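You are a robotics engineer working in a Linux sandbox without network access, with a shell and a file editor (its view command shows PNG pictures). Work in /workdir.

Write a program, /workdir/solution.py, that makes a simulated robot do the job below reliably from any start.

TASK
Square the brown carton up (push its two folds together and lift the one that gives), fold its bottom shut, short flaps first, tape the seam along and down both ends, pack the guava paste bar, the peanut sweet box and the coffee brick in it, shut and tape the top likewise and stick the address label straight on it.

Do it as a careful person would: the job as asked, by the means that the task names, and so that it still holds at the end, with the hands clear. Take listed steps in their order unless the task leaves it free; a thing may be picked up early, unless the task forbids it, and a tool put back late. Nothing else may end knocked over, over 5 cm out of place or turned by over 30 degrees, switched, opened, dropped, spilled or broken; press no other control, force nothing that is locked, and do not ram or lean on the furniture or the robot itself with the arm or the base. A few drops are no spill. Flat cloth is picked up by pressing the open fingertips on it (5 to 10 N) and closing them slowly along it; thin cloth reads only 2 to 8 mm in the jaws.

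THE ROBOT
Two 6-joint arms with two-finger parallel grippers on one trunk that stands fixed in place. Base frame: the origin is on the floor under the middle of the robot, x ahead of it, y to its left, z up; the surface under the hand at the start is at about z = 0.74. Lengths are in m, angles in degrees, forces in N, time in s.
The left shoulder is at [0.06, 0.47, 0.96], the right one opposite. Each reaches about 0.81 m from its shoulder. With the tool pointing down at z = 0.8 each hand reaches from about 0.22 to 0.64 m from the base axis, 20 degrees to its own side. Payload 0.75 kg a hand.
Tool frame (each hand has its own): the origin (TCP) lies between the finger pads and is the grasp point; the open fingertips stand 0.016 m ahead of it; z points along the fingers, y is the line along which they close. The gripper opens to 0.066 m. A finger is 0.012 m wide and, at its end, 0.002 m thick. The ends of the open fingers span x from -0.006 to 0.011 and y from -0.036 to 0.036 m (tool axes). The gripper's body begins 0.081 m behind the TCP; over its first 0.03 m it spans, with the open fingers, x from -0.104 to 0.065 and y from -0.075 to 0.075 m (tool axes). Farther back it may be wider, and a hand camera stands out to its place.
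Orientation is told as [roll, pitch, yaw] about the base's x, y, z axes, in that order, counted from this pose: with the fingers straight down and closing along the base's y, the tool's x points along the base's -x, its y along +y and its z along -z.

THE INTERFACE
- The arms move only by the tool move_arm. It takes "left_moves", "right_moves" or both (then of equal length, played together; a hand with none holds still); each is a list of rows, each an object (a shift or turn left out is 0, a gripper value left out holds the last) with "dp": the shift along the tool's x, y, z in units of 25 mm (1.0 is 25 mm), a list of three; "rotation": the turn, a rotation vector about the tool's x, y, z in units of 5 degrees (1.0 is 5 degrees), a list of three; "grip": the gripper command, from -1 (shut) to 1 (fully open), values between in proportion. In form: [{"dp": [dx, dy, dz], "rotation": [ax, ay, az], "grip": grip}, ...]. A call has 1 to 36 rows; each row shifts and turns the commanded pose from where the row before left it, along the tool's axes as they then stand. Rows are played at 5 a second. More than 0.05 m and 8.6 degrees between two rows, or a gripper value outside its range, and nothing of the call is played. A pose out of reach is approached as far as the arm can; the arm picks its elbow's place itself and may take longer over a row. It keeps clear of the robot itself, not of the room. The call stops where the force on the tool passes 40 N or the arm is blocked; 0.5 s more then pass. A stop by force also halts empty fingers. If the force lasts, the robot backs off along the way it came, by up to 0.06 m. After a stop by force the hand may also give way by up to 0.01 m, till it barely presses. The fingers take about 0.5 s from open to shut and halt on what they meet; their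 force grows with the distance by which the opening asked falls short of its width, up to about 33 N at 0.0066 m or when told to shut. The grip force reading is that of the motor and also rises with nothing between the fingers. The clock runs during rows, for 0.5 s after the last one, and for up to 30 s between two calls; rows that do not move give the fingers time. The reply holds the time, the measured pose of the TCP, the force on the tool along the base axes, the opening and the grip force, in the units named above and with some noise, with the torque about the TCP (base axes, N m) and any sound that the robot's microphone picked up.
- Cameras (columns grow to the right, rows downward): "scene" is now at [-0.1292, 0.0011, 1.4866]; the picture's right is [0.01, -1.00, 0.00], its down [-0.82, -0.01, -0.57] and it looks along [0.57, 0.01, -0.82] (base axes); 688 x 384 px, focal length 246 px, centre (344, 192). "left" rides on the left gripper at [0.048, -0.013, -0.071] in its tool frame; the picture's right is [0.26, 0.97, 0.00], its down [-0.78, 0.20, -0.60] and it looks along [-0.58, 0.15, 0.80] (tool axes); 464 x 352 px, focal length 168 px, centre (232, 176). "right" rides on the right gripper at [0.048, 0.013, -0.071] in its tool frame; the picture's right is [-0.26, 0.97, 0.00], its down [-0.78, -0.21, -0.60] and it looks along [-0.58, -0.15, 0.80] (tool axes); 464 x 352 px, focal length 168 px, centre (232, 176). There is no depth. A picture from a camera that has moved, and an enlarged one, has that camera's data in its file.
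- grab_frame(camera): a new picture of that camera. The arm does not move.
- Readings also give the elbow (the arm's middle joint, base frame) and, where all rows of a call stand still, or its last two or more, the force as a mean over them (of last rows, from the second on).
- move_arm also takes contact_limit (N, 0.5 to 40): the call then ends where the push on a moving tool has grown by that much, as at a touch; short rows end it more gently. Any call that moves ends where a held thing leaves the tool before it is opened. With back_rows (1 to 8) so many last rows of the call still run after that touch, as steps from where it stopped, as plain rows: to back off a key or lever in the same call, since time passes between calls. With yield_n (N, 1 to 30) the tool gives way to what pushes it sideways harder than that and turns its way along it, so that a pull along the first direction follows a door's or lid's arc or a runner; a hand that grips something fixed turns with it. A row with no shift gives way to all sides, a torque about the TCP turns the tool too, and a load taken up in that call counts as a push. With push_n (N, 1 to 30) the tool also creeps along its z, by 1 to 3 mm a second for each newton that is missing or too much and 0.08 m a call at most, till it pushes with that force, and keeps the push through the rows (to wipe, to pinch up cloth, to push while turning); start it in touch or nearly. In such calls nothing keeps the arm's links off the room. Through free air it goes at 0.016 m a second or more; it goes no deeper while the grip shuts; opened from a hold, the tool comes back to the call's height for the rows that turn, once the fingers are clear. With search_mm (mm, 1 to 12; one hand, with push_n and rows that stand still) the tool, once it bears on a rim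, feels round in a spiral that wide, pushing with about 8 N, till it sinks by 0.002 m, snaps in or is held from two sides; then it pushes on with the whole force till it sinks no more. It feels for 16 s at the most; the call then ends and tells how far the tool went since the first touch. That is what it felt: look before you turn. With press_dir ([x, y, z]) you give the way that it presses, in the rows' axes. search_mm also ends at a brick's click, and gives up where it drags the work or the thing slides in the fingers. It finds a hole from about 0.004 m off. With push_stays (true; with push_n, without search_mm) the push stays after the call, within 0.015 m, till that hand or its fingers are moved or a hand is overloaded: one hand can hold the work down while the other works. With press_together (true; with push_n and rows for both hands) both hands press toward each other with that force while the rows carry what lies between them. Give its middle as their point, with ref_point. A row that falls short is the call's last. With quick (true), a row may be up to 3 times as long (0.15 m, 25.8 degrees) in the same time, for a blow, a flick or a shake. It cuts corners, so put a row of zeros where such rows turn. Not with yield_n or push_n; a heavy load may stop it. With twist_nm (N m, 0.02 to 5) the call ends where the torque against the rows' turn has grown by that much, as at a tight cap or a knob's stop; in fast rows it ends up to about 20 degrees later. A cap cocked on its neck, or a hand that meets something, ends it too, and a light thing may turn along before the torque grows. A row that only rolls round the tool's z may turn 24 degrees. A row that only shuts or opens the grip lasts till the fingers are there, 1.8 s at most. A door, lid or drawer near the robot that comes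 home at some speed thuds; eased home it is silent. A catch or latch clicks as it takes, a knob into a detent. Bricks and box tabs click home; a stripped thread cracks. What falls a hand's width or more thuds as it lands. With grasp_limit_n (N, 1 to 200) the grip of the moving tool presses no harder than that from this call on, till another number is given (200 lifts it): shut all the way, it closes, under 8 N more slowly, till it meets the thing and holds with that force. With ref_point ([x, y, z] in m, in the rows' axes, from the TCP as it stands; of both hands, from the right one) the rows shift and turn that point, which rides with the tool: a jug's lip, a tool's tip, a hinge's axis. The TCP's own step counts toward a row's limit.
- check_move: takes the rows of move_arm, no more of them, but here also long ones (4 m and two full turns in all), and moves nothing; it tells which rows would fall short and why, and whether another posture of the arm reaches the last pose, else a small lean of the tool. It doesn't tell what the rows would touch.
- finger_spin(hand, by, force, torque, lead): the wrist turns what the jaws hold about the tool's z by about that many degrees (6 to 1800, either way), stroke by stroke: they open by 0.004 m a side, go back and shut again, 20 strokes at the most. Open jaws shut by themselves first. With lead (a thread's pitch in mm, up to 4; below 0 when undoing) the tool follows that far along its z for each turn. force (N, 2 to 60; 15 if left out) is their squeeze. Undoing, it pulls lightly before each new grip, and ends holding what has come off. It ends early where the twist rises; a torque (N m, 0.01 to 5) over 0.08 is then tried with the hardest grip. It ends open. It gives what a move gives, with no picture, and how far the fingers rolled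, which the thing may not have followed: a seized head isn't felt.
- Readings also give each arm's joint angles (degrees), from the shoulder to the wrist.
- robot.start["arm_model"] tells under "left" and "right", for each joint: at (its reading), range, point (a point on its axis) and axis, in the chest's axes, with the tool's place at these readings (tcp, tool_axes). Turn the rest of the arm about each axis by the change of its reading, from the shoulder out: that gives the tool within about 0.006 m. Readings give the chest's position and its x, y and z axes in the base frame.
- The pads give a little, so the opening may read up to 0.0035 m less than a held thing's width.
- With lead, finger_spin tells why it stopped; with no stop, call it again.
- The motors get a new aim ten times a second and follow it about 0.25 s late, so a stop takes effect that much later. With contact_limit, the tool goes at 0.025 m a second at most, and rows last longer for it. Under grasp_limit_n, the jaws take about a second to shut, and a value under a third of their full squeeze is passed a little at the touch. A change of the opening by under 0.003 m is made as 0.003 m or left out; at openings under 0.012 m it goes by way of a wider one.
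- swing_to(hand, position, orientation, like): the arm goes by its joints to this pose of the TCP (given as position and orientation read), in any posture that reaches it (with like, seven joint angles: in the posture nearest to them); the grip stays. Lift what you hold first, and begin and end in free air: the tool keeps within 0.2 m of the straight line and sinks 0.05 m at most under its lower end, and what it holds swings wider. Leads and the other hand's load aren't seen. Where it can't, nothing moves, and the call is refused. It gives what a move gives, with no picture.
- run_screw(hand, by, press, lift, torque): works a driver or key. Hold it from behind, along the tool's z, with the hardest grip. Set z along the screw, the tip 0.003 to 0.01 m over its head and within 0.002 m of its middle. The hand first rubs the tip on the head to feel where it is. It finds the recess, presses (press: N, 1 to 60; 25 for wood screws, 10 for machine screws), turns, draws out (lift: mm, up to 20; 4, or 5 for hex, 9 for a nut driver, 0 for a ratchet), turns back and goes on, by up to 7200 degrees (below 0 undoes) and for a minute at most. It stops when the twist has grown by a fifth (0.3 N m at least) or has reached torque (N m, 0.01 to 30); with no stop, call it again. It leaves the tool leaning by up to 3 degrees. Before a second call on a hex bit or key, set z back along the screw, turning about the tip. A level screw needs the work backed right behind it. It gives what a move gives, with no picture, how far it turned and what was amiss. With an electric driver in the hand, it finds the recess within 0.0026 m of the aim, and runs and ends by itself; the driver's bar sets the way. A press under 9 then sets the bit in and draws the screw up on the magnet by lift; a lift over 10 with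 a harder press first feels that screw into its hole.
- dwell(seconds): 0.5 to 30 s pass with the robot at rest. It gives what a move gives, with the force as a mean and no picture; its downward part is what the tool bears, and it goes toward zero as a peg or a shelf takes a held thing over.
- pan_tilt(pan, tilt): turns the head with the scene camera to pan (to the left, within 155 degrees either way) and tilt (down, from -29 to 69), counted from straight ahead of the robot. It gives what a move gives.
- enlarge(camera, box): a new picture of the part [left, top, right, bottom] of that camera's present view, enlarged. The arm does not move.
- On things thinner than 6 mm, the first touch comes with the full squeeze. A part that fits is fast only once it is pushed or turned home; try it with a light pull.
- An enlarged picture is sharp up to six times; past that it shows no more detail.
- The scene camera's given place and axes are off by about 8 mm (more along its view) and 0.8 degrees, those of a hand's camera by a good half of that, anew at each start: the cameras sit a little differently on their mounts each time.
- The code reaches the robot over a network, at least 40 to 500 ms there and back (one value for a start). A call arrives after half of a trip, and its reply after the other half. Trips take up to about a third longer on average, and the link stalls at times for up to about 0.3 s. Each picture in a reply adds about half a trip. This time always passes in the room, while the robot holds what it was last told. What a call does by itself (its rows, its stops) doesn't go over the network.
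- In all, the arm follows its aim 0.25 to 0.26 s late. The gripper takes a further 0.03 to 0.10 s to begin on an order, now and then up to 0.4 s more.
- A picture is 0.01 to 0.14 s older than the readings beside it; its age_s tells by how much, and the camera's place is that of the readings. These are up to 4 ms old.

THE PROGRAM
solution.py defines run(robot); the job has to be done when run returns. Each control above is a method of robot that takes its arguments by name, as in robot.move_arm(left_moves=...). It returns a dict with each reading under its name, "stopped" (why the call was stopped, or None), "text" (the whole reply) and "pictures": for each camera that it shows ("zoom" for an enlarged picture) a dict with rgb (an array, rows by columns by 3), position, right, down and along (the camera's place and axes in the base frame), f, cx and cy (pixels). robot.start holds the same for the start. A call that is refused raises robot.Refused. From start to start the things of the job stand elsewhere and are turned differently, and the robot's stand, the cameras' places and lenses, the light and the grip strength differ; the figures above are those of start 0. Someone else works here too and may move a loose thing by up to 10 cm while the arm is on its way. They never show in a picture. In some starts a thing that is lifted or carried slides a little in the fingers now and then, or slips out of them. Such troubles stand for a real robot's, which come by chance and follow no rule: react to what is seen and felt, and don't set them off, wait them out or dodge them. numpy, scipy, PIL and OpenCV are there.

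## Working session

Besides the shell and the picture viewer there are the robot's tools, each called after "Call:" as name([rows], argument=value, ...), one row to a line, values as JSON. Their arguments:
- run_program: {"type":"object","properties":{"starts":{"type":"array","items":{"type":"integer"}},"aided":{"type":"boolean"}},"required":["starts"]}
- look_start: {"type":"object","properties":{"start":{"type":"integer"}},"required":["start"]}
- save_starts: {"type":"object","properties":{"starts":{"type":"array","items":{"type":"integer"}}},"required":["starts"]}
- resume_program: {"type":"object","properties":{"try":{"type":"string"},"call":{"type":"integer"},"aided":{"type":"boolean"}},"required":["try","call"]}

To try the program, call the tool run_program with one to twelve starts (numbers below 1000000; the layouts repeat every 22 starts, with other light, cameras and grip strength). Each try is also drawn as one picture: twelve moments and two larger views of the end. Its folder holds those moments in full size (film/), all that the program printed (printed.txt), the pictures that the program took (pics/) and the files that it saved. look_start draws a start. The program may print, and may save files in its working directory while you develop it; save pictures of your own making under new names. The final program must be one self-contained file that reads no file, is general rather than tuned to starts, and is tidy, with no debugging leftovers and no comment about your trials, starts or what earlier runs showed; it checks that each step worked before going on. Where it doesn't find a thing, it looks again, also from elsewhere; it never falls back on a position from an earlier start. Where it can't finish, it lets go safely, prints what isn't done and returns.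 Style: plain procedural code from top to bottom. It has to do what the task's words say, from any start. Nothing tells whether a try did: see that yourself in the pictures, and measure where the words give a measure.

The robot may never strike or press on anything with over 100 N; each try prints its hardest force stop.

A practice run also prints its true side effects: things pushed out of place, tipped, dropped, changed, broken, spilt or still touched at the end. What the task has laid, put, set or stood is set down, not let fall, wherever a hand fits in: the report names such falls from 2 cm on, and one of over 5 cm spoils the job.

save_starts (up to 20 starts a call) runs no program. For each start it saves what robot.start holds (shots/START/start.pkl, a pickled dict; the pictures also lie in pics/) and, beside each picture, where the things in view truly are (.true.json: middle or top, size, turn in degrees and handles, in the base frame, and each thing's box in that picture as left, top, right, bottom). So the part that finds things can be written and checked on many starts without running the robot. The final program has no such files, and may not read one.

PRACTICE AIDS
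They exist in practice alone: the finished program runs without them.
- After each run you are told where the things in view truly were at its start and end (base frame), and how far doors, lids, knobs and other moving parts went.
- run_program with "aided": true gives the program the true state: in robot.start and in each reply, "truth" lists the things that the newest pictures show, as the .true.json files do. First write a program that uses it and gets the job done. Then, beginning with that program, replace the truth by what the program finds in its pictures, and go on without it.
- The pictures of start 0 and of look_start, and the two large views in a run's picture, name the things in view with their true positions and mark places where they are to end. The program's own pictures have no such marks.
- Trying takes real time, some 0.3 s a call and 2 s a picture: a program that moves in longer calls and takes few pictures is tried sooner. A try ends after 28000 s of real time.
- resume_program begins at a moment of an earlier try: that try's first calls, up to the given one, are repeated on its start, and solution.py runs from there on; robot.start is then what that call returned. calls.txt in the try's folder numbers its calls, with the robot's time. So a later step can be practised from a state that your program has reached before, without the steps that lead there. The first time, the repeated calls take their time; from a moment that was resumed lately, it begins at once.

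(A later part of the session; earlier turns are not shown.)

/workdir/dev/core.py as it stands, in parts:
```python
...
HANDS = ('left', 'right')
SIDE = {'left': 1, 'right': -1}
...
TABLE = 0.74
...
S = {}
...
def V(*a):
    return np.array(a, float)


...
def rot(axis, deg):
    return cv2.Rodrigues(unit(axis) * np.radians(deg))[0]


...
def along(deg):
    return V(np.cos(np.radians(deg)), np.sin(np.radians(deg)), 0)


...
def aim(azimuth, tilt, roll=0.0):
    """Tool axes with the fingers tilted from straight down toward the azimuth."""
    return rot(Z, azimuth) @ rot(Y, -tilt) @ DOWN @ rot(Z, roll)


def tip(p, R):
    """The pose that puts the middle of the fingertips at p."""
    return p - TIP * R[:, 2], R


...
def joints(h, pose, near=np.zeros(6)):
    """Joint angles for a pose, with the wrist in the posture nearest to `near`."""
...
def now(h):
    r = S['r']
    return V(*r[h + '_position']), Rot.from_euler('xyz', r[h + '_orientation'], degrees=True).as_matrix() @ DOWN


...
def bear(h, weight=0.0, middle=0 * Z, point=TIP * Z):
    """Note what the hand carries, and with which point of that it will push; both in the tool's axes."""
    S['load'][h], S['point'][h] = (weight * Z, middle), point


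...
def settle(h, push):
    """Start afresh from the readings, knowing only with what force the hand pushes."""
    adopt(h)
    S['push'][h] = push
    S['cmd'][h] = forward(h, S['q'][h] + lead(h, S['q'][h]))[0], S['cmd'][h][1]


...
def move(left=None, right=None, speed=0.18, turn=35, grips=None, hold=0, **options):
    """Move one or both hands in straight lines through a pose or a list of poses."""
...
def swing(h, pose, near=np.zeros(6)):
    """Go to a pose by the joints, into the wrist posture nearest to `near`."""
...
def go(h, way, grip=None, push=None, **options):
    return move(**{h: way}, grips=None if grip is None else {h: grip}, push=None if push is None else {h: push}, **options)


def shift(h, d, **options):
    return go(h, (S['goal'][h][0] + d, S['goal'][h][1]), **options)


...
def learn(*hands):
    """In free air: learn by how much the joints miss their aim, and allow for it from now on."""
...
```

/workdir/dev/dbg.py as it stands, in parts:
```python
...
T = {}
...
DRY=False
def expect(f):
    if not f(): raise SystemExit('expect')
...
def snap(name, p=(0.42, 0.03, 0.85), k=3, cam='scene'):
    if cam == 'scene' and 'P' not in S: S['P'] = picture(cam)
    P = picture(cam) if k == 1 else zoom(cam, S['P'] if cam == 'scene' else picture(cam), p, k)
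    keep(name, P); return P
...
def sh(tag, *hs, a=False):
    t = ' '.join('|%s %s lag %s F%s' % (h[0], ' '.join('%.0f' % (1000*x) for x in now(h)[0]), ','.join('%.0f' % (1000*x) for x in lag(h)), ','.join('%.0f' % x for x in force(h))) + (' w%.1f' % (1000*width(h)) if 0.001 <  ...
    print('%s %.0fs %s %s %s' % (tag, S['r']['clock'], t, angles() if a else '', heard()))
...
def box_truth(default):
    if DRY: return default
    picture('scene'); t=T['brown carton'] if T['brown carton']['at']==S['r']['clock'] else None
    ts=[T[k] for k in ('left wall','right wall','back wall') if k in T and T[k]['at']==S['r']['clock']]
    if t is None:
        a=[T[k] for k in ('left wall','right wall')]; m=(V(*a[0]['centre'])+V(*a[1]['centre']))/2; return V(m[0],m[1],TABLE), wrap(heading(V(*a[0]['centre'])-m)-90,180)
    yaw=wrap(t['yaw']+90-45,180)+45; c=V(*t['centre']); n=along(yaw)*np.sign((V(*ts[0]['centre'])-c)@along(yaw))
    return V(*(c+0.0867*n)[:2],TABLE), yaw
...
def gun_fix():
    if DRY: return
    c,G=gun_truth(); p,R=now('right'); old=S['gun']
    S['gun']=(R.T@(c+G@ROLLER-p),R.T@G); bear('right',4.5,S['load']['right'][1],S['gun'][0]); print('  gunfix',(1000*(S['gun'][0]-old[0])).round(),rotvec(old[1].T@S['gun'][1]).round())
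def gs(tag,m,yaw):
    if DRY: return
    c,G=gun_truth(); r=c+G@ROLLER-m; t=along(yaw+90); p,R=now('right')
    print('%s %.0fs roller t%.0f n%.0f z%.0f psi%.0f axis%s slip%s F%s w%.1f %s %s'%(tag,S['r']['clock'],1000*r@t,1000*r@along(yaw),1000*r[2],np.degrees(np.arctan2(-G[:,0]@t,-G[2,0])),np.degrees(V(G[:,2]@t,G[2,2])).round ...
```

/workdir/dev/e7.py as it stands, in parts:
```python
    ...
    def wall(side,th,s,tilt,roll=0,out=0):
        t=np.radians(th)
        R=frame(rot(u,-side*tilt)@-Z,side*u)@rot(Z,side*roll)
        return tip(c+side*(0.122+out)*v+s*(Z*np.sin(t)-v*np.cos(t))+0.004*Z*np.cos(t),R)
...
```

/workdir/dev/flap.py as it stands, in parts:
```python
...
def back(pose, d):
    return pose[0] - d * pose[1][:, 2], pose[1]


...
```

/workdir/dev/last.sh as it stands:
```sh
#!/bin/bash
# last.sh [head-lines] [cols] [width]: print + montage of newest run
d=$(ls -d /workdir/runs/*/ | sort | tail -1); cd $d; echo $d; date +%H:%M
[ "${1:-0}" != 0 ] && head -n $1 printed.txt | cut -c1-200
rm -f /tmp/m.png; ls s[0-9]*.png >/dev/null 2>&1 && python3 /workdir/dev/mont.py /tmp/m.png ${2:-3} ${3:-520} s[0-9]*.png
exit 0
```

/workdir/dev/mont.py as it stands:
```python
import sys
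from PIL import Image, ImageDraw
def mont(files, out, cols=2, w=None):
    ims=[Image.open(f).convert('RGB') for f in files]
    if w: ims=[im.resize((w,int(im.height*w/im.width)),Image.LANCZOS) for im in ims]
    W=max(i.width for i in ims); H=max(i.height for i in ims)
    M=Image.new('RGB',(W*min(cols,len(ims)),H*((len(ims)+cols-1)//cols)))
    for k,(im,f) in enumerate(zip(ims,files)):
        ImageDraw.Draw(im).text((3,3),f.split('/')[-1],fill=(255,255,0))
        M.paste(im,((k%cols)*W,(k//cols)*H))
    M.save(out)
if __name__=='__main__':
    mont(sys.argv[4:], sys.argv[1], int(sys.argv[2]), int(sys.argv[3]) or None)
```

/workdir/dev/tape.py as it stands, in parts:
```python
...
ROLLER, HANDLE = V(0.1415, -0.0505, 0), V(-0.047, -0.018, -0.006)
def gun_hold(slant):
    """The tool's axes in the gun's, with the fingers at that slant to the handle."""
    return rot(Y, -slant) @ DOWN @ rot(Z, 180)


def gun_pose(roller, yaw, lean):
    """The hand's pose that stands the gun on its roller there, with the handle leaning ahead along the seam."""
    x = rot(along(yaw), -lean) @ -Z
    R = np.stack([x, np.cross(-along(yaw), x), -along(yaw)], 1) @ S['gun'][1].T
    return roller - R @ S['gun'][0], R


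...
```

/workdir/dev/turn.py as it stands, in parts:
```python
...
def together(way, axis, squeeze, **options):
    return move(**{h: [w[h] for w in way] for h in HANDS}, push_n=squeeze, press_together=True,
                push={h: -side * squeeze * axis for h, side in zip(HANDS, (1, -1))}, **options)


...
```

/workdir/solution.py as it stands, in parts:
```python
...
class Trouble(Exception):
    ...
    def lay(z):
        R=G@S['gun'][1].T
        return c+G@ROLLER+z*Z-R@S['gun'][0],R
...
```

View /tmp/m.png

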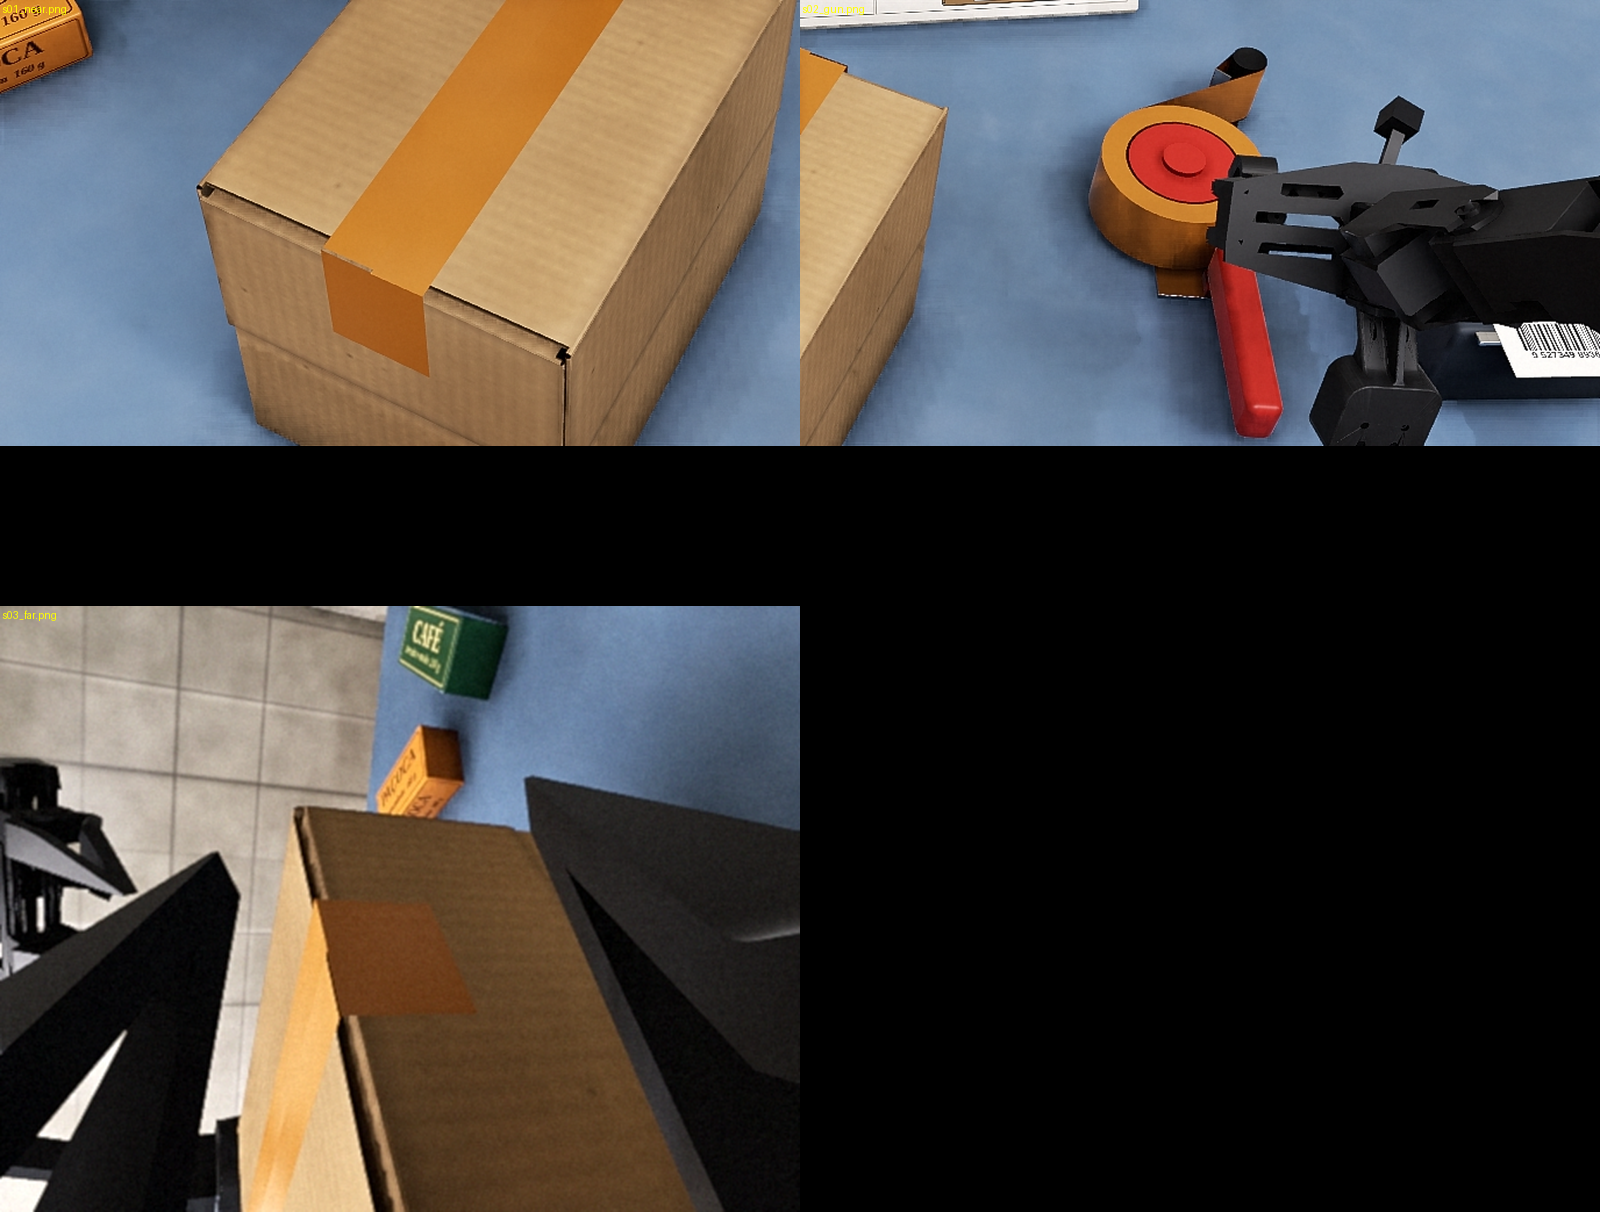

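```bash
cd /workdir/dev
sed -n '148,166p' ../runs/063_start5/calls.txt | tr '\n' ';'; tail -1 ../runs/064_start5/calls.txt; cat > e24.py <<'EOF'
def main(robot):
    m,yaw=box_truth((V(0.389,0.011,0.74),63)); rim=0.187; t=along(yaw+90); n=along(yaw); L=0.1355
    S['gun'] = gun_hold(47).T @ (ROLLER - HANDLE), gun_hold(47).T
    bear('right', 4.5, gun_hold(47).T @ (V(0.02, 0, 0) - HANDLE), S['gun'][0]); gun_fix()
    def at(e,z,lean): return gun_pose(m+e*t+(rim+0.002+z)*Z,yaw,lean)
    settle('right',-6*t); settle('left',-20*Z)
    def do(tag,way,push,speed=0.025,**k): go('right',[at(*w) for w in way],speed=speed,push=push,**k); gs(tag,m,yaw)
    gs('start',m,yaw)
    for lean in (42,36,30,24,18,12):
        do('lean%d'%lean,[(L-0.008,-0.048,lean)],-6*t,turn=10)
    do('down',[(L-0.004,-0.06,12)],-6*t)
    snap('lean',m+rim*Z+0.05*t,3)
    for d in (0.02,0.04,0.06,0.08):
        do('off',[(L+d,-0.06,45)],0*t)
    snap('off',m+rim*Z+0.1*t,4)
EOF
cat core.py dbg.py flap.py tape.py e24.py > ../solution.py
```

```text
148 316.1 s grab_frame;149 316.2 s enlarge;150 320.1 s move_arm;151 320.1 s grab_frame;152 321.8 s move_arm;153 321.8 s grab_frame;154 323.6 s move_arm;155 323.7 s grab_frame;156 325.6 s move_arm;157 325.7 s grab_frame;158 325.8 s enlarge;159 327.8 s move_arm;160 327.9 s grab_frame;161 329.7 s move_arm;162 329.7 s grab_frame;163 331.6 s move_arm;164 331.6 s grab_frame;165 333.4 s move_arm;166 333.5 s grab_frame;192 363.0 s enlarge
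```

Call:
resume_program(try="063_start5", call=155, aided=true)

```text
start 5: the program ran to its end; ended at 346 s after 26 calls; force stops 0; side effects: yd carton back bottom is still touched; yd gun is still touched; picture: runs/065_start5/film.png
truly, at the start (base frame, m): brown carton middle [0.386, 0.149, 0.742], turned -90.0 degrees; guava paste bar middle [0.328, 0.419, 0.759], turned 126.0 degrees; brown carton inside top [0.342, 0.149, 0.828], turned -90.0 degrees; peanut sweet box middle [0.555, 0.333, 0.759], turned -58.0 degrees; coffee brick middle [0.679, 0.294, 0.761], turned -110.0 degrees; address label middle [0.41, -0.486, 0.815], turned -89.0 degrees; brown carton left wall middle [0.386, 0.184, 0.749], turned to 2.0 degrees (shut 90.0, open 0.0); brown carton left top flap middle [0.476, 0.185, 0.749], turned to 0.0 degrees (shut 90.0, open 0.0); brown carton left bottom flap middle [0.296, 0.184, 0.749], turned to 0.0 degrees (shut 90.0, open 0.0); brown carton back bottom flap middle [0.293, -0.021, 0.752], turned to 0.0 degrees (shut 90.0, open 0.0); brown carton front top flap middle [0.48, 0.149, 0.742], turned to 0.0 degrees (shut 90.0, open 0.0); brown carton back wall middle [0.387, -0.021, 0.752], turned to 178.0 degrees (shut 90.0, open 0.0); brown carton front bottom flap middle [0.293, 0.148, 0.742], turned to 0.0 degrees (shut 90.0, open 0.0); brown carton back top flap middle [0.481, -0.02, 0.752], turned to 0.0 degrees (shut 90.0, open 0.0)
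truly, at the end (base frame, m): brown carton middle [0.357, -0.077, 0.876], turned -24.0 degrees; guava paste bar middle [0.328, 0.419, 0.759], turned 126.0 degrees; brown carton inside top [0.392, 0.002, 0.921], turned -24.0 degrees; peanut sweet box middle [0.555, 0.333, 0.759], turned -58.0 degrees; coffee brick middle [0.679, 0.294, 0.761], turned -110.0 degrees; address label middle [0.41, -0.486, 0.815], turned -89.0 degrees; brown carton back bottom flap middle [0.412, 0.041, 0.927], turned to 90.3 degrees (shut 90.0, open 0.0); brown carton back wall middle [0.43, 0.081, 0.876], turned to 90.8 degrees (shut 90.0, open 0.0); red tape gun middle [0.147, 0.123, 1.004], turned -37.0 degrees; brown carton front bottom flap middle [0.374, -0.037, 0.927], turned to 90.2 degrees (shut 90.0, open 0.0); brown carton left bottom flap middle [0.321, 0.034, 0.923], turned to 90.0 degrees (shut 90.0, open 0.0); brown carton back top flap middle [0.43, 0.081, 0.783], turned to 0.2 degrees (shut 90.0, open 0.0); brown carton left wall middle [0.282, 0.052, 0.876], turned to 89.2 degrees (shut 90.0, open 0.0); brown carton left top flap middle [0.282, 0.052, 0.787], turned to -0.0 degrees (shut 90.0, open 0.0); brown carton front top flap middle [0.357, -0.076, 0.783], turned to 1.2 degrees (shut 90.0, open 0.0); leaflet middle [0.828, -0.103, 0.873], turned -85.0 degrees
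truly, parts that move: brown carton left wall turns from 90 (shut) to 0 (open) degrees: 2 at the start, 2 to 89.2 on the way, 89.2 at the end; brown carton left top flap turns from 90 (shut) to 0 (open) degrees: 0 at the start, 0 to 0 on the way, -0 at the end; brown carton left bottom flap turns from 90 (shut) to 0 (open) degrees: 0 at the start, 0 to 90.2 on the way, 90 at the end; brown carton back bottom flap turns from 90 (shut) to 0 (open) degrees: 0 at the start, 0 to 90.3 on the way, 90.3 at the end; brown carton front top flap turns from 90 (shut) to 0 (open) degrees: 0 at the start, 0 to 1.2 on the way, 1.2 at the end; brown carton back wall turns from 90 (shut) to 0 (open) degrees: 178 at the start, 90.8 to 178 on the way, 90.8 at the end; brown carton front bottom flap turns from 90 (shut) to 0 (open) degrees: 0 at the start, 0 to 90.3 on the way, 90.2 at the end; brown carton back top flap turns from 90 (shut) to 0 (open) degrees: 0 at the start, 0 to 1.4 on the way, 0.2 at the end
  gunfix [21. 21. -1.] [-3. -1. -5.]
start 324s roller t135 n-9 z141 psi47 axis[1. 4.] slip[ 1.  0. -0.] F[18. 18. -2.] w22.4  in[387, 12, 921] -27.0 
lean42 326s roller t130 n-19 z142 psi43 axis[11. -2.] slip[10. -6. -6.] F[17. 15. -4.] w24.1  in[392, 3, 921] -24.0 
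lean36 328s roller t132 n-19 z145 psi37 axis[11. -1.] slip[10. -6. -6.] F[16. 15. -5.] w24.1  in[392, 3, 921] -24.0 HEARD snap
lean30 329s roller t134 n-20 z147 psi31 axis[11. -0.] slip[10. -6. -6.] F[15. 15. -4.] w24.4  in[392, 3, 921] -24.0 
lean24 331s roller t137 n-19 z149 psi24 axis[11.  1.] slip[10. -5. -7.] F[15. 14. -3.] w24.4  in[392, 3, 921] -24.0 
lean18 333s roller t140 n-20 z152 psi17 axis[11.  2.] slip[10. -6. -7.] F[14. 13. -1.] w24.4  in[392, 3, 921] -24.0 
lean12 334s roller t142 n-17 z156 psi11 axis[13.  2.] slip[13. -5. -7.] F[12. 12.  0.] w24.4  in[392, 3, 921] -24.0 
down 336s roller t143 n-17 z156 psi11 axis[11.  2.] slip[11. -6. -8.] F[10.  8.  8.] w24.8  in[392, 3, 921] -24.0 
off 342s roller t162 n-21 z128 psi44 axis[12. -2.] slip[ 9. -7. -4.] F[-11. -13.  -6.] w23.1  in[392, 2, 921] -24.0 
off 344s roller t180 n-18 z127 psi44 axis[12. -2.] slip[ 8. -7. -4.] F[-11. -14.  -6.] w23.1  in[392, 2, 921] -24.0 
off 345s roller t199 n-19 z128 psi45 axis[12. -2.] slip[ 8. -7. -3.] F[-6. -6. -4.] w23.1  in[392, 2, 921] -24.0 
  !reach right [0.1065 0.1707 1.0406] [102.  59.  19. -63.  85.  16.]
[('right hand out of reach, approached as far as the arm can', 'row 1 (row 1: the arm is stretched; short by 0.006 m and 0.0 degrees)')]
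ABORT SystemExit('reach') [('main', 540), ('do', 533), ('go', 266), ('move', 249), ('play', 220), ('said', 341)]
```

```bash
cd /workdir/dev
cat > e25.py <<'EOF'
def main(robot):
    m,yaw=box_truth((V(0.389,0.011,0.74),63)); rim=0.187; t=along(yaw+90); n=along(yaw); L=0.1355
    S['gun'] = gun_hold(47).T @ (ROLLER - HANDLE), gun_hold(47).T
    bear('right', 4.5, gun_hold(47).T @ (V(0.02, 0, 0) - HANDLE), S['gun'][0]); gun_fix()
    def at(e,z,lean): return gun_pose(m+e*t+(rim+0.002+z)*Z,yaw,lean)
    settle('right',0*t)
    go('right',[at(0.17,-0.02,55),at(0.13,0.025,58),at(0.0,0.03,58),at(-0.12,0.03,30)],speed=0.08); gs('away',m,yaw)
    snap('near',m+rim*Z+0.1*t,6)
EOF
cat core.py dbg.py flap.py tape.py e25.py > ../solution.py; tail -4 ../runs/065_start5/calls.txt
```

```text
178 343.9 s grab_frame
179 345.3 s move_arm
180 345.3 s grab_frame
181 346.1 s move_arm
```

Call:
resume_program(try="065_start5", call=178, aided=true)

```text
start 5: the program ran to its end; ended at 346 s after 6 calls; force stops 1, the hardest at 40 N; side effects: yd carton back bottom is still touched; yd gun is still touched; picture: runs/066_start5/film.png
truly, at the start (base frame, m): brown carton middle [0.386, 0.149, 0.742], turned -90.0 degrees; guava paste bar middle [0.328, 0.419, 0.759], turned 126.0 degrees; brown carton inside top [0.342, 0.149, 0.828], turned -90.0 degrees; peanut sweet box middle [0.555, 0.333, 0.759], turned -58.0 degrees; coffee brick middle [0.679, 0.294, 0.761], turned -110.0 degrees; address label middle [0.41, -0.486, 0.815], turned -89.0 degrees; brown carton left wall middle [0.386, 0.184, 0.749], turned to 2.0 degrees (shut 90.0, open 0.0); brown carton left top flap middle [0.476, 0.185, 0.749], turned to 0.0 degrees (shut 90.0, open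 0.0); brown carton left bottom flap middle [0.296, 0.184, 0.749], turned to 0.0 degrees (shut 90.0, open 0.0); brown carton back bottom flap middle [0.293, -0.021, 0.752], turned to 0.0 degrees (shut 90.0, open 0.0); brown carton front top flap middle [0.48, 0.149, 0.742], turned to 0.0 degrees (shut 90.0, open 0.0); brown carton back wall middle [0.387, -0.021, 0.752], turned to 178.0 degrees (shut 90.0, open 0.0); brown carton front bottom flap middle [0.293, 0.148, 0.742], turned to 0.0 degrees (shut 90.0, open 0.0); brown carton back top flap middle [0.481, -0.02, 0.752], turned to 0.0 degrees (shut 90.0, open 0.0)
truly, at the end (base frame, m): brown carton middle [0.357, -0.077, 0.876], turned -24.0 degrees; guava paste bar middle [0.328, 0.419, 0.759], turned 126.0 degrees; brown carton inside top [0.392, 0.002, 0.921], turned -24.0 degrees; peanut sweet box middle [0.555, 0.333, 0.759], turned -58.0 degrees; coffee brick middle [0.679, 0.294, 0.761], turned -110.0 degrees; address label middle [0.41, -0.486, 0.815], turned -89.0 degrees; brown carton back bottom flap middle [0.412, 0.041, 0.927], turned to 90.3 degrees (shut 90.0, open 0.0); brown carton back wall middle [0.43, 0.081, 0.876], turned to 90.8 degrees (shut 90.0, open 0.0); red tape gun middle [0.162, 0.112, 0.961], turned -35.0 degrees; brown carton front bottom flap middle [0.374, -0.037, 0.927], turned to 90.2 degrees (shut 90.0, open 0.0); brown carton left bottom flap middle [0.321, 0.034, 0.923], turned to 90.0 degrees (shut 90.0, open 0.0); brown carton back top flap middle [0.43, 0.081, 0.783], turned to 0.2 degrees (shut 90.0, open 0.0); brown carton left wall middle [0.282, 0.052, 0.876], turned to 89.2 degrees (shut 90.0, open 0.0); brown carton left top flap middle [0.282, 0.052, 0.787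], turned to -0.0 degrees (shut 90.0, open 0.0); brown carton front top flap middle [0.357, -0.076, 0.783], turned to 1.2 degrees (shut 90.0, open 0.0); leaflet middle [0.828, -0.103, 0.873], turned -85.0 degrees
truly, parts that move: brown carton left wall turns from 90 (shut) to 0 (open) degrees: 2 at the start, 2 to 89.2 on the way, 89.2 at the end; brown carton left top flap turns from 90 (shut) to 0 (open) degrees: 0 at the start, 0 to 0 on the way, -0 at the end; brown carton left bottom flap turns from 90 (shut) to 0 (open) degrees: 0 at the start, 0 to 90 on the way, 90 at the end; brown carton back bottom flap turns from 90 (shut) to 0 (open) degrees: 0 at the start, 0 to 90.3 on the way, 90.3 at the end; brown carton front top flap turns from 90 (shut) to 0 (open) degrees: 0 at the start, 0 to 1.2 on the way, 1.2 at the end; brown carton back wall turns from 90 (shut) to 0 (open) degrees: 178 at the start, 90.8 to 178 on the way, 90.8 at the end; brown carton front bottom flap turns from 90 (shut) to 0 (open) degrees: 0 at the start, 0 to 90.2 on the way, 90.2 at the end; brown carton back top flap turns from 90 (shut) to 0 (open) degrees: 0 at the start, 0 to 1.2 on the way, 0.2 at the end
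  gunfix [ 30.  35. -15.] [ 5. -9. -9.]
  stop: row 3 (right hand): passed its limit at 40 N 
away 345s roller t173 n-11 z97 psi53 axis[9. 2.] slip[-0. -0.  0.] F[ -7. -10.  -5.] w23.1  in[392, 2, 921] -24.0
```

```bash
cd /workdir/dev && ./last.sh 0 1 688
```

```text
/workdir/runs/066_start5/
04:52
```

View /tmp/m.png

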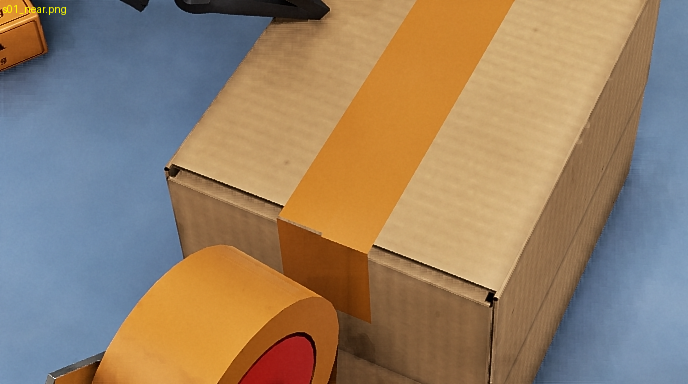

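```bash
cd /workdir/dev
cat > k4.py <<'EOF'
exec(open('core.py').read())
np.set_printoptions(precision=0,suppress=True,linewidth=200)
m=V(0.405,-0.015,0.74); yaw=62; a=along(yaw+60)
def pose(h,z,slant,th):
    s=SIDE[h]; return poke(m+z*Z+s*0.1226*a, yaw+60+(180 if s>0 else 0), 90-slant, -s*th)
def poke(p,az,t,r): return tip(p,aim(az,t,r))
for sg in (1,-1):
  for h in HANDS:
    for n4 in (0,90,-90,180):
        way=[(0.105,38,180),(0.16,20,180),(0.21,0,180),(0.21,0,135),(0.21,0,90),(0.21,0,45),(0.21,0,0),(0.15,20,0),(0.083,35,0)][::-1]
        q=V(0,0,0,n4,0,0); Q=[]
        for w0,w1 in zip(way,way[1:]):
            for t in np.linspace(0,1,6):
                z,s,th=(x+(y-x)*t for x,y in zip(w0,w1)); q=joints(h,pose(h,z,s,sg*th),q); Q.append(q)
        Q=np.array(Q); print(sg,h,n4,'end',Q[0],'start',Q[-1],'min',Q.min(0),'max',Q.max(0))
EOF
python3 k4.py
```

```text
1 left 0 end [-51.  22. 133.  11. -29.  -6.] start [ -51.   16.  131.   16.  -20. -191.] min [ -51.   14.  131.    9.  -68. -191.] max [-50.  22. 141.  16. -20.  -3.]
1 left 90 end [-51.  22. 133.  11. -29.  -6.] start [ -51.   16.  131.   16.  -20. -191.] min [ -51.   14.  131.    9.  -68. -191.] max [-50.  22. 141.  16. -20.  -3.]
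1 left -90 end [ -51.   22.  133. -169.   29.  174.] start [ -51.   16.  131. -164.   20.  -11.] min [ -51.   14.  131. -171.   20.  -11.] max [ -50.   22.  141. -164.   68.  177.]
1 left 180 end [-51.  22. 133. 191.  29. 174.] start [-51.  16. 131. 196.  20. -11.] min [-51.  14. 131. 189.  20. -11.] max [-50.  22. 141. 196.  68. 177.]
1 right 0 end [  22.   54.   64.   55.   82. -119.] start [22. 50. 65. 52. 82. 64.] min [  18.   50.   61.   52.   82. -119.] max [ 22.  55.  65.  84. 103.  64.]
1 right 90 end [  22.   54.   64.   55.   82. -119.] start [22. 50. 65. 52. 82. 64.] min [  18.   50.   61.   52.   82. -119.] max [ 22.  55.  65.  84. 103.  64.]
1 right -90 end [  22.   54.   64. -125.  -82.   61.] start [  22.   50.   65. -128.  -82.  244.] min [  18.   50.   61. -128. -103.   61.] max [ 22.  55.  65. -96. -82. 244.]
1 right 180 end [ 22.  54.  64. 235. -82.  61.] start [ 22.  50.  65. 232. -82. 244.] min [  18.   50.   61.  232. -103.   61.] max [ 22.  55.  65. 264. -82. 244.]
-1 left 0 end [-51.  22. 133.  11. -29.  -6.] start [-51.  16. 131.  16. -20. 169.] min [-51.  14. 131.   9. -68.  -6.] max [-50.  22. 141.  16. -20. 177.]
-1 left 90 end [-51.  22. 133.  11. -29.  -6.] start [-51.  16. 131.  16. -20. 169.] min [-51.  14. 131.   9. -68.  -6.] max [-50.  22. 141.  16. -20. 177.]
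-1 left -90 end [ -51.   22.  133. -169.   29.  174.] start [ -51.   16.  131. -164.   20.  349.] min [ -51.   14.  131. -171.   20.  174.] max [ -50.   22.  141. -164.   68.  357.]
-1 left 180 end [-51.  22. 133. 191.  29. 174.] start [-51.  16. 131. 196.  20. 349.] min [-51.  14. 131. 189.  20. 174.] max [-50.  22. 141. 196.  68. 357.]
-1 right 0 end [  22.   54.   64.   55.   82. -119.] start [  22.   50.   65.   52.   82. -296.] min [  18.   50.   61.   52.   82. -297.] max [  22.   55.   65.   84.  103. -117.]
-1 right 90 end [  22.   54.   64.   55.   82. -119.] start [  22.   50.   65.   52.   82. -296.] min [  18.   50.   61.   52.   82. -297.] max [  22.   55.   65.   84.  103. -117.]
-1 right -90 end [  22.   54.   64. -125.  -82.   61.] start [  22.   50.   65. -128.  -82. -116.] min [  18.   50.   61. -128. -103. -117.] max [ 22.  55.  65. -96. -82.  63.]
-1 right 180 end [ 22.  54.  64. 235. -82.  61.] start [  22.   50.   65.  232.  -82. -116.] min [  18.   50.   61.  232. -103. -117.] max [ 22.  55.  65. 264. -82.  63.]
```

```bash
cd /workdir/dev && cat > flip.py <<'EOF'

def flip(m, yaw, goal):
    """Turn the taped carton over about its diagonal, with open jaws wedged on two opposite corners."""
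    def hands(middle, height, diagonal, turn, slant, out=0.0):
        poses = {}
        for h, side, roll in (('left', 1, turn - 18), ('right', -1, 180 - turn)):
            R = aim(diagonal + 90 * (1 + side), 90, roll) @ rot(Y, slant * np.sign(np.cos(np.radians(roll))))
            poses[h] = tip(middle + height * Z + side * (0.1226 + out) * along(diagonal), R)
        return poses
    def carried(*way, **options):
        together([hands(*w) for w in way], along(way[-1][2]), 14, **options); sh('flip',*HANDS,a=True)
    d = yaw + 60
    ready = hands(m, 0.105, d, 0, 38, 0.012)
    for h, near in (('left', V(0, 0, 0, 0, 0, 0)), ('right', V(0, 0, 0, 55, 0, 60))):
        swing(h, back(ready[h], 0.1), near)
    move(**{h: back(p, 0.02) for h, p in ready.items()}, grips=dict.fromkeys(HANDS, 1), speed=0.1)
    move(**ready, speed=0.04); learn(*HANDS)
    move(**hands(m, 0.105, d, 0, 38, 0.003), speed=0.03); sh('pre',*HANDS,a=True)
    carried((m, 0.105, d, 0, 38), hold=8); snap('caged')
    carried((m, 0.14, d, 0, 34), speed=0.04)
    expect(lambda: T['left wall']['centre'][2]>0.89)
    carried((goal, 0.2, 112, 0, 0), speed=0.06, turn=25); snap('up')
    carried(*[(goal, 0.2, 112, a, 0) for a in (30, 60, 90)], turn=30); snap('90')
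    carried(*[(goal, 0.2, 112, a, 0) for a in (120, 150, 180)], turn=30); snap('180')
    carried((goal, 0.12, 120, 180, 34), speed=0.06, turn=25)
    carried((goal, 0.08, 120, 180, 38), speed=0.03, hold=2); snap('down')
    for h, side in zip(HANDS, (1, -1)):
        settle(h, -14 * side * along(120))
    move(**{h: (now(h)[0] + side * 0.012 * along(120), now(h)[1]) for h, side in zip(HANDS, (1, -1))}, push=dict.fromkeys(HANDS, 0 * Z), speed=0.02); sh('open',*HANDS,a=True)
    move(**{h: back(S['goal'][h], 0.1) for h in HANDS}); snap('free')
EOF
cat > e26.py <<'EOF'
def main(robot):
    m,yaw=box_truth((V(0.389,0.011,0.74),63))
    if not DRY: go('right',back(S['goal']['right'],0.08)); shift('left',V(0,0.08,0))
    flip(m,yaw,V(0.41,0,TABLE))
EOF
cat core.py dbg.py turn.py flap.py flip.py e26.py > ../solution.py; python3 dry.py 1
```

```text
swing left [-32.  -9. 150.  75. -32. -70.] 15
swing right [17. 50. 53. 49. 95. 70.] 18
flip 542 l m=16 q=[-34  -4 149  68 -31 -63] q5min=31 dq4=7 | r m=18 q=[23 50 62 51 84 66] q5min=84 dq4=1
flip 543 l m=24 q=[-41  11 141  49 -32 -49] q5min=32 dq4=1 | r m=17 q=[25 51 64 52 81 66] q5min=81 dq4=0
flip 544 l m=27 q=[-43  14 138  47 -31 -47] q5min=31 dq4=0 | r m=17 q=[25 51 64 52 81 66] q5min=81 dq4=0
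carried 537 l m=29 q=[-43  15 136  47 -31 -48] q5min=31 dq4=0 | r m=17 q=[26 51 64 52 80 66] q5min=80 dq4=0
carried 537 l m=27 q=[-43   9 138  46 -30 -49] q5min=30 dq4=0 | r m=18 q=[26 50 64 53 81 66] q5min=81 dq4=1
carried 537 l m=25 q=[-39  14 140  37 -51 -36] q5min=36 dq4=2 | r m=20 q=[24 48 65 60 85 65] q5min=85 dq4=4
carried 537 l m=27 q=[-35  21 138  35 -72 -24] q5min=72 dq4=0 | r m=21 q=[18 47 79 88 93 47] q5min=93 dq4=0
carried 537 l m=22 q=[-35  21 138  35 -72 150] q5min=72 dq4=0 | r m=21 q=[ 18  47  79  88  93 -91] q5min=93 dq4=0
carried 537 l m=24 q=[-35  20 138  36 -67 148] q5min=34 dq4=5 | r m=18 q=[  23   50   64   56   82 -114] q5min=82 dq4=5
carried 537 l m=33 q=[-39  17 132  54 -34 129] q5min=34 dq4=0 | r m=15 q=[  24   53   65   53   78 -116] q5min=78 dq4=0
flip 555 l m=33 q=[-39  22 132  54 -35 132] q5min=35 dq4=0 | r m=15 q=[  22   53   64   53   79 -116] q5min=78 dq4=0
flip 556 l m=20 q=[-27   3 145  75 -37 117] q5min=36 dq4=9 | r m=16 q=[  20   52   62   51   83 -115] q5min=83 dq4=1<string>:214: UserWarning: Gimbal lock detected. Setting third angle to zero since it is not possible to uniquely determine all angles.
```

Call:
resume_program(try="064_start5", call=192, aided=true)

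```text
start 5: the program ran to its end; ended at 381 s after 12 calls; force stops 0; side effects: yd carton is still touched; yd carton right is still touched; yd carton back is still touched; yd carton left is still touched; picture: runs/067_start5/film.png
truly, at the start (base frame, m): brown carton middle [0.386, 0.149, 0.742], turned -90.0 degrees; guava paste bar middle [0.328, 0.419, 0.759], turned 126.0 degrees; brown carton inside top [0.342, 0.149, 0.828], turned -90.0 degrees; peanut sweet box middle [0.555, 0.333, 0.759], turned -58.0 degrees; coffee brick middle [0.679, 0.294, 0.761], turned -110.0 degrees; address label middle [0.41, -0.486, 0.815], turned -89.0 degrees; brown carton left wall middle [0.386, 0.184, 0.749], turned to 2.0 degrees (shut 90.0, open 0.0); brown carton left top flap middle [0.476, 0.185, 0.749], turned to 0.0 degrees (shut 90.0, open 0.0); brown carton left bottom flap middle [0.296, 0.184, 0.749], turned to 0.0 degrees (shut 90.0, open 0.0); brown carton back bottom flap middle [0.293, -0.021, 0.752], turned to 0.0 degrees (shut 90.0, open 0.0); brown carton front top flap middle [0.48, 0.149, 0.742], turned to 0.0 degrees (shut 90.0, open 0.0); brown carton back wall middle [0.387, -0.021, 0.752], turned to 178.0 degrees (shut 90.0, open 0.0); brown carton front bottom flap middle [0.293, 0.148, 0.742], turned to 0.0 degrees (shut 90.0, open 0.0); brown carton back top flap middle [0.481, -0.02, 0.752], turned to 0.0 degrees (shut 90.0, open 0.0)
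truly, at the end (base frame, m): brown carton middle [0.38, -0.068, 0.894], turned -23.0 degrees; guava paste bar middle [0.328, 0.419, 0.759], turned 126.0 degrees; brown carton inside top [0.411, 0.014, 0.935], turned -23.0 degrees; peanut sweet box middle [0.555, 0.333, 0.759], turned -58.0 degrees; coffee brick middle [0.679, 0.294, 0.761], turned -110.0 degrees; address label middle [0.41, -0.486, 0.815], turned -89.0 degrees; brown carton left wall middle [0.305, 0.058, 0.878], turned to 88.8 degrees (shut 90.0, open 0.0); brown carton right wall middle [0.528, -0.037, 0.904], turned to 88.8 degrees (shut 90.0, open 0.0); brown carton right bottom flap middle [0.485, -0.016, 0.946], turned to 90.0 degrees (shut 90.0, open 0.0); brown carton left bottom flap middle [0.34, 0.044, 0.929], turned to 90.0 degrees (shut 90.0, open 0.0); brown carton left top flap middle [0.313, 0.052, 0.788], turned to -0.0 degrees (shut 90.0, open 0.0); brown carton back wall middle [0.452, 0.09, 0.888], turned to 91.2 degrees (shut 90.0, open 0.0); brown carton front bottom flap middle [0.393, -0.025, 0.942], turned to 90.2 degrees (shut 90.0, open 0.0); brown carton right top flap middle [0.535, -0.044, 0.814], turned to -0.1 degrees (shut 90.0, open 0.0); brown carton back bottom flap middle [0.431, 0.054, 0.94], turned to 90.3 degrees (shut 90.0, open 0.0); brown carton back top flap middle [0.46, 0.083, 0.795], turned to 0.1 degrees (shut 90.0, open 0.0)
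truly, parts that move: brown carton left wall turns from 90 (shut) to 0 (open) degrees: 2 at the start, 2 to 89.2 on the way, 88.8 at the end; brown carton left top flap turns from 90 (shut) to 0 (open) degrees: 0 at the start, 0 to 0 on the way, -0 at the end; brown carton left bottom flap turns from 90 (shut) to 0 (open) degrees: 0 at the start, 0 to 90 on the way, 90 at the end; brown carton back bottom flap turns from 90 (shut) to 0 (open) degrees: 0 at the start, 0 to 90.3 on the way, 90.3 at the end; brown carton front top flap turns from 90 (shut) to 0 (open) degrees: 0 at the start, 0 to 0.7 on the way, 0.5 at the end; brown carton back wall turns from 90 (shut) to 0 (open) degrees: 178 at the start, 90.8 to 178 on the way, 91.2 at the end; brown carton front bottom flap turns from 90 (shut) to 0 (open) degrees: 0 at the start, 0 to 90.2 on the way, 90.2 at the end; brown carton back top flap turns from 90 (shut) to 0 (open) degrees: 0 at the start, -0.7 to 1.4 on the way, 0.1 at the end
pre 376s |l 314 129 852 lag 1,0,3 F-5,4,3 |r 462 -103 852 lag 1,-0,3 F11,4,-4  in[395, 16, 921] -29.0 
  stop: row 9 (right hand): the arm was blocked (hand on something outside)
flip 378s |l 324 118 849 lag 0,0,0 F-1,0,1 |r 474 -108 854 lag 0,0,0 F-3,-1,0  in[410, 9, 921] -27.0 
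  stop: row 6 (right hand): the arm was blocked (hand on something outside)
flip 381s |l 326 113 870 lag 0,0,0 F-1,1,4 |r 481 -100 907 lag 0,0,0 F1,1,2 lw=89 in[411, 15, 937] -23.0 
ABORT SystemExit('expect') [('main', 560), ('flip', 547), ('expect', 339)]
```

```bash
cd /workdir/dev && ./last.sh 0 3 600
```

```text
/workdir/runs/067_start5/
04:56
```

View /tmp/m.png

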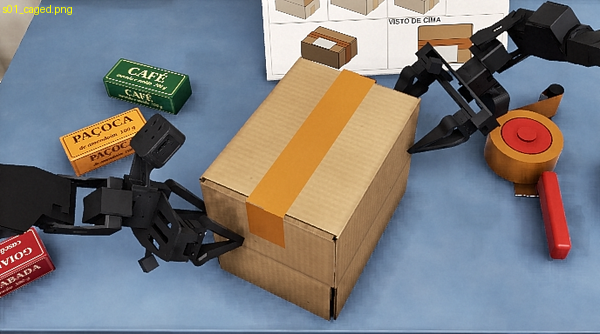

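```bash
cd /workdir/dev
python3 - <<'EOF'
s=open('flip.py').read()
s=s.replace("""        together([hands(*w) for w in way], along(way[-1][2]), 14, **options); sh('flip',*HANDS,a=True)""","""        move(**{h: [hands(*w)[h] for w in way] for h in HANDS}, push={h: -8.5 * SIDE[h] * along(way[-1][2]) for h in HANDS}, **options); sh('flip',*HANDS,a=True)""")
s=s.replace("""    for h, side in zip(HANDS, (1, -1)):
        settle(h, -14 * side * along(120))
    move(**{h: (now(h)[0] + side * 0.012 * along(120), now(h)[1]) for h, side in zip(HANDS, (1, -1))}, push=dict.fromkeys(HANDS, 0 * Z), speed=0.02)""","""    move(**hands(goal, 0.08, 120, 180, 38, 0.012), push=dict.fromkeys(HANDS, 0 * Z), speed=0.01)""")
open('flip.py','w').write(s)
EOF
cat core.py dbg.py turn.py flap.py flip.py e26.py > ../solution.py
```

```text
(no output)
```

Call:
resume_program(try="064_start5", call=192, aided=true)

```text
start 5: the program ran to its end; ended at 398 s after 24 calls; force stops 0; side effects: none; picture: runs/068_start5/film.png
truly, at the start (base frame, m): brown carton middle [0.386, 0.149, 0.742], turned -90.0 degrees; guava paste bar middle [0.328, 0.419, 0.759], turned 126.0 degrees; brown carton inside top [0.342, 0.149, 0.828], turned -90.0 degrees; peanut sweet box middle [0.555, 0.333, 0.759], turned -58.0 degrees; coffee brick middle [0.679, 0.294, 0.761], turned -110.0 degrees; address label middle [0.41, -0.486, 0.815], turned -89.0 degrees; brown carton left wall middle [0.386, 0.184, 0.749], turned to 2.0 degrees (shut 90.0, open 0.0); brown carton left top flap middle [0.476, 0.185, 0.749], turned to 0.0 degrees (shut 90.0, open 0.0); brown carton left bottom flap middle [0.296, 0.184, 0.749], turned to 0.0 degrees (shut 90.0, open 0.0); brown carton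 back bottom flap middle [0.293, -0.021, 0.752], turned to 0.0 degrees (shut 90.0, open 0.0); brown carton front top flap middle [0.48, 0.149, 0.742], turned to 0.0 degrees (shut 90.0, open 0.0); brown carton back wall middle [0.387, -0.021, 0.752], turned to 178.0 degrees (shut 90.0, open 0.0); brown carton front bottom flap middle [0.293, 0.148, 0.742], turned to 0.0 degrees (shut 90.0, open 0.0); brown carton back top flap middle [0.481, -0.02, 0.752], turned to 0.0 degrees (shut 90.0, open 0.0)
truly, at the end (base frame, m): brown carton middle [0.509, 0.005, 0.792], turned -93.0 degrees; guava paste bar middle [0.328, 0.419, 0.759], turned 126.0 degrees; peanut sweet box middle [0.555, 0.333, 0.759], turned -58.0 degrees; coffee brick middle [0.679, 0.294, 0.761], turned -110.0 degrees; address label middle [0.41, -0.486, 0.815], turned -89.0 degrees; brown carton left top flap middle [0.428, 0.13, 0.882], turned to -0.0 degrees (shut 90.0, open 0.0); brown carton right top flap middle [0.416, -0.114, 0.882], turned to -0.1 degrees (shut 90.0, open 0.0); brown carton left wall middle [0.428, 0.13, 0.792], turned to 89.1 degrees (shut 90.0, open 0.0); red tape gun middle [0.501, -0.308, 0.769], turned -4.0 degrees; brown carton right wall middle [0.416, -0.114, 0.792], turned to 89.1 degrees (shut 90.0, open 0.0); brown carton back top flap middle [0.335, 0.011, 0.886], turned to -0.4 degrees (shut 90.0, open 0.0); brown carton front top flap middle [0.508, 0.005, 0.886], turned to 0.4 degrees (shut 90.0, open 0.0); brown carton left bottom flap middle [0.426, 0.087, 0.746], turned to 90.0 degrees (shut 90.0, open 0.0); brown carton back wall middle [0.335, 0.011, 0.792], turned to 90.9 degrees (shut 90.0, open 0.0); brown carton right bottom flap middle [0.417,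 -0.071, 0.746], turned to 90.0 degrees (shut 90.0, open 0.0); brown carton back bottom flap middle [0.378, 0.009, 0.742], turned to 90.2 degrees (shut 90.0, open 0.0)
truly, parts that move: brown carton left wall turns from 90 (shut) to 0 (open) degrees: 2 at the start, 2 to 89.2 on the way, 89.1 at the end; brown carton left top flap turns from 90 (shut) to 0 (open) degrees: 0 at the start, 0 to 0 on the way, -0 at the end; brown carton left bottom flap turns from 90 (shut) to 0 (open) degrees: 0 at the start, 0 to 90 on the way, 90 at the end; brown carton back bottom flap turns from 90 (shut) to 0 (open) degrees: 0 at the start, 0 to 90.3 on the way, 90.2 at the end; brown carton front top flap turns from 90 (shut) to 0 (open) degrees: 0 at the start, 0 to 0.7 on the way, 0.4 at the end; brown carton back wall turns from 90 (shut) to 0 (open) degrees: 178 at the start, 90.8 to 178 on the way, 90.9 at the end; brown carton front bottom flap turns from 90 (shut) to 0 (open) degrees: 0 at the start, 0 to 90.2 on the way, 90.1 at the end; brown carton back top flap turns from 90 (shut) to 0 (open) degrees: 0 at the start, -0.4 to 1.4 on the way, -0.4 at the end
pre 376s |l 314 131 852 lag 1,-1,2 F-4,5,3 |r 463 -106 850 lag -0,2,4 F12,4,-4  in[394, 14, 921] -28.0 
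flip 378s |l 314 127 851 lag 2,-0,3 F-6,9,2 |r 462 -101 854 lag -1,0,1 F12,-4,-5  in[397, 18, 922] -29.0 
flip 380s |l 310 128 882 lag 6,-0,6 F1,2,-7 |r 462 -96 894 lag -1,-5,-6 F7,-4,-4  in[394, 23, 959] -27.0 
flip 382s |l 357 127 938 lag 1,1,2 F-5,7,3 |r 453 -118 941 lag 9,-10,-1 F7,-1,-3  in[421, 6, 1019] -41.0 
flip 386s |l 359 126 939 lag -1,2,1 F-5,5,3 |r 449 -116 941 lag 13,-12,-1 F5,-3,-3  in[354, -19, 950] -68.0 
flip 390s |l 362 128 940 lag -3,0,-1 F-2,4,0 |r 447 -116 940 lag 14,-13,-1 F4,-2,-4  br[503, -13, 912] -103.0 
flip 392s |l 347 123 866 lag -3,-4,2 F-5,9,-4 |r 476 -112 872 lag 2,-6,-4 F-6,-11,3  br[509, -1, 833] -94.0 
flip 394s |l 350 120 831 lag -4,-1,-2 F-10,14,9 |r 475 -117 829 lag 2,0,1 F-0,-12,3  br[512, -2, 797] -94.0 
open 396s |l 337 129 829 lag 2,0,0 F4,-3,-6 |r 484 -124 830 lag -1,-3,-0 F-10,-3,2  br[509, 5, 792] -93.0
```

```bash
cd /workdir/dev && ./last.sh 0 3 600
```

```text
/workdir/runs/068_start5/
04:57
```

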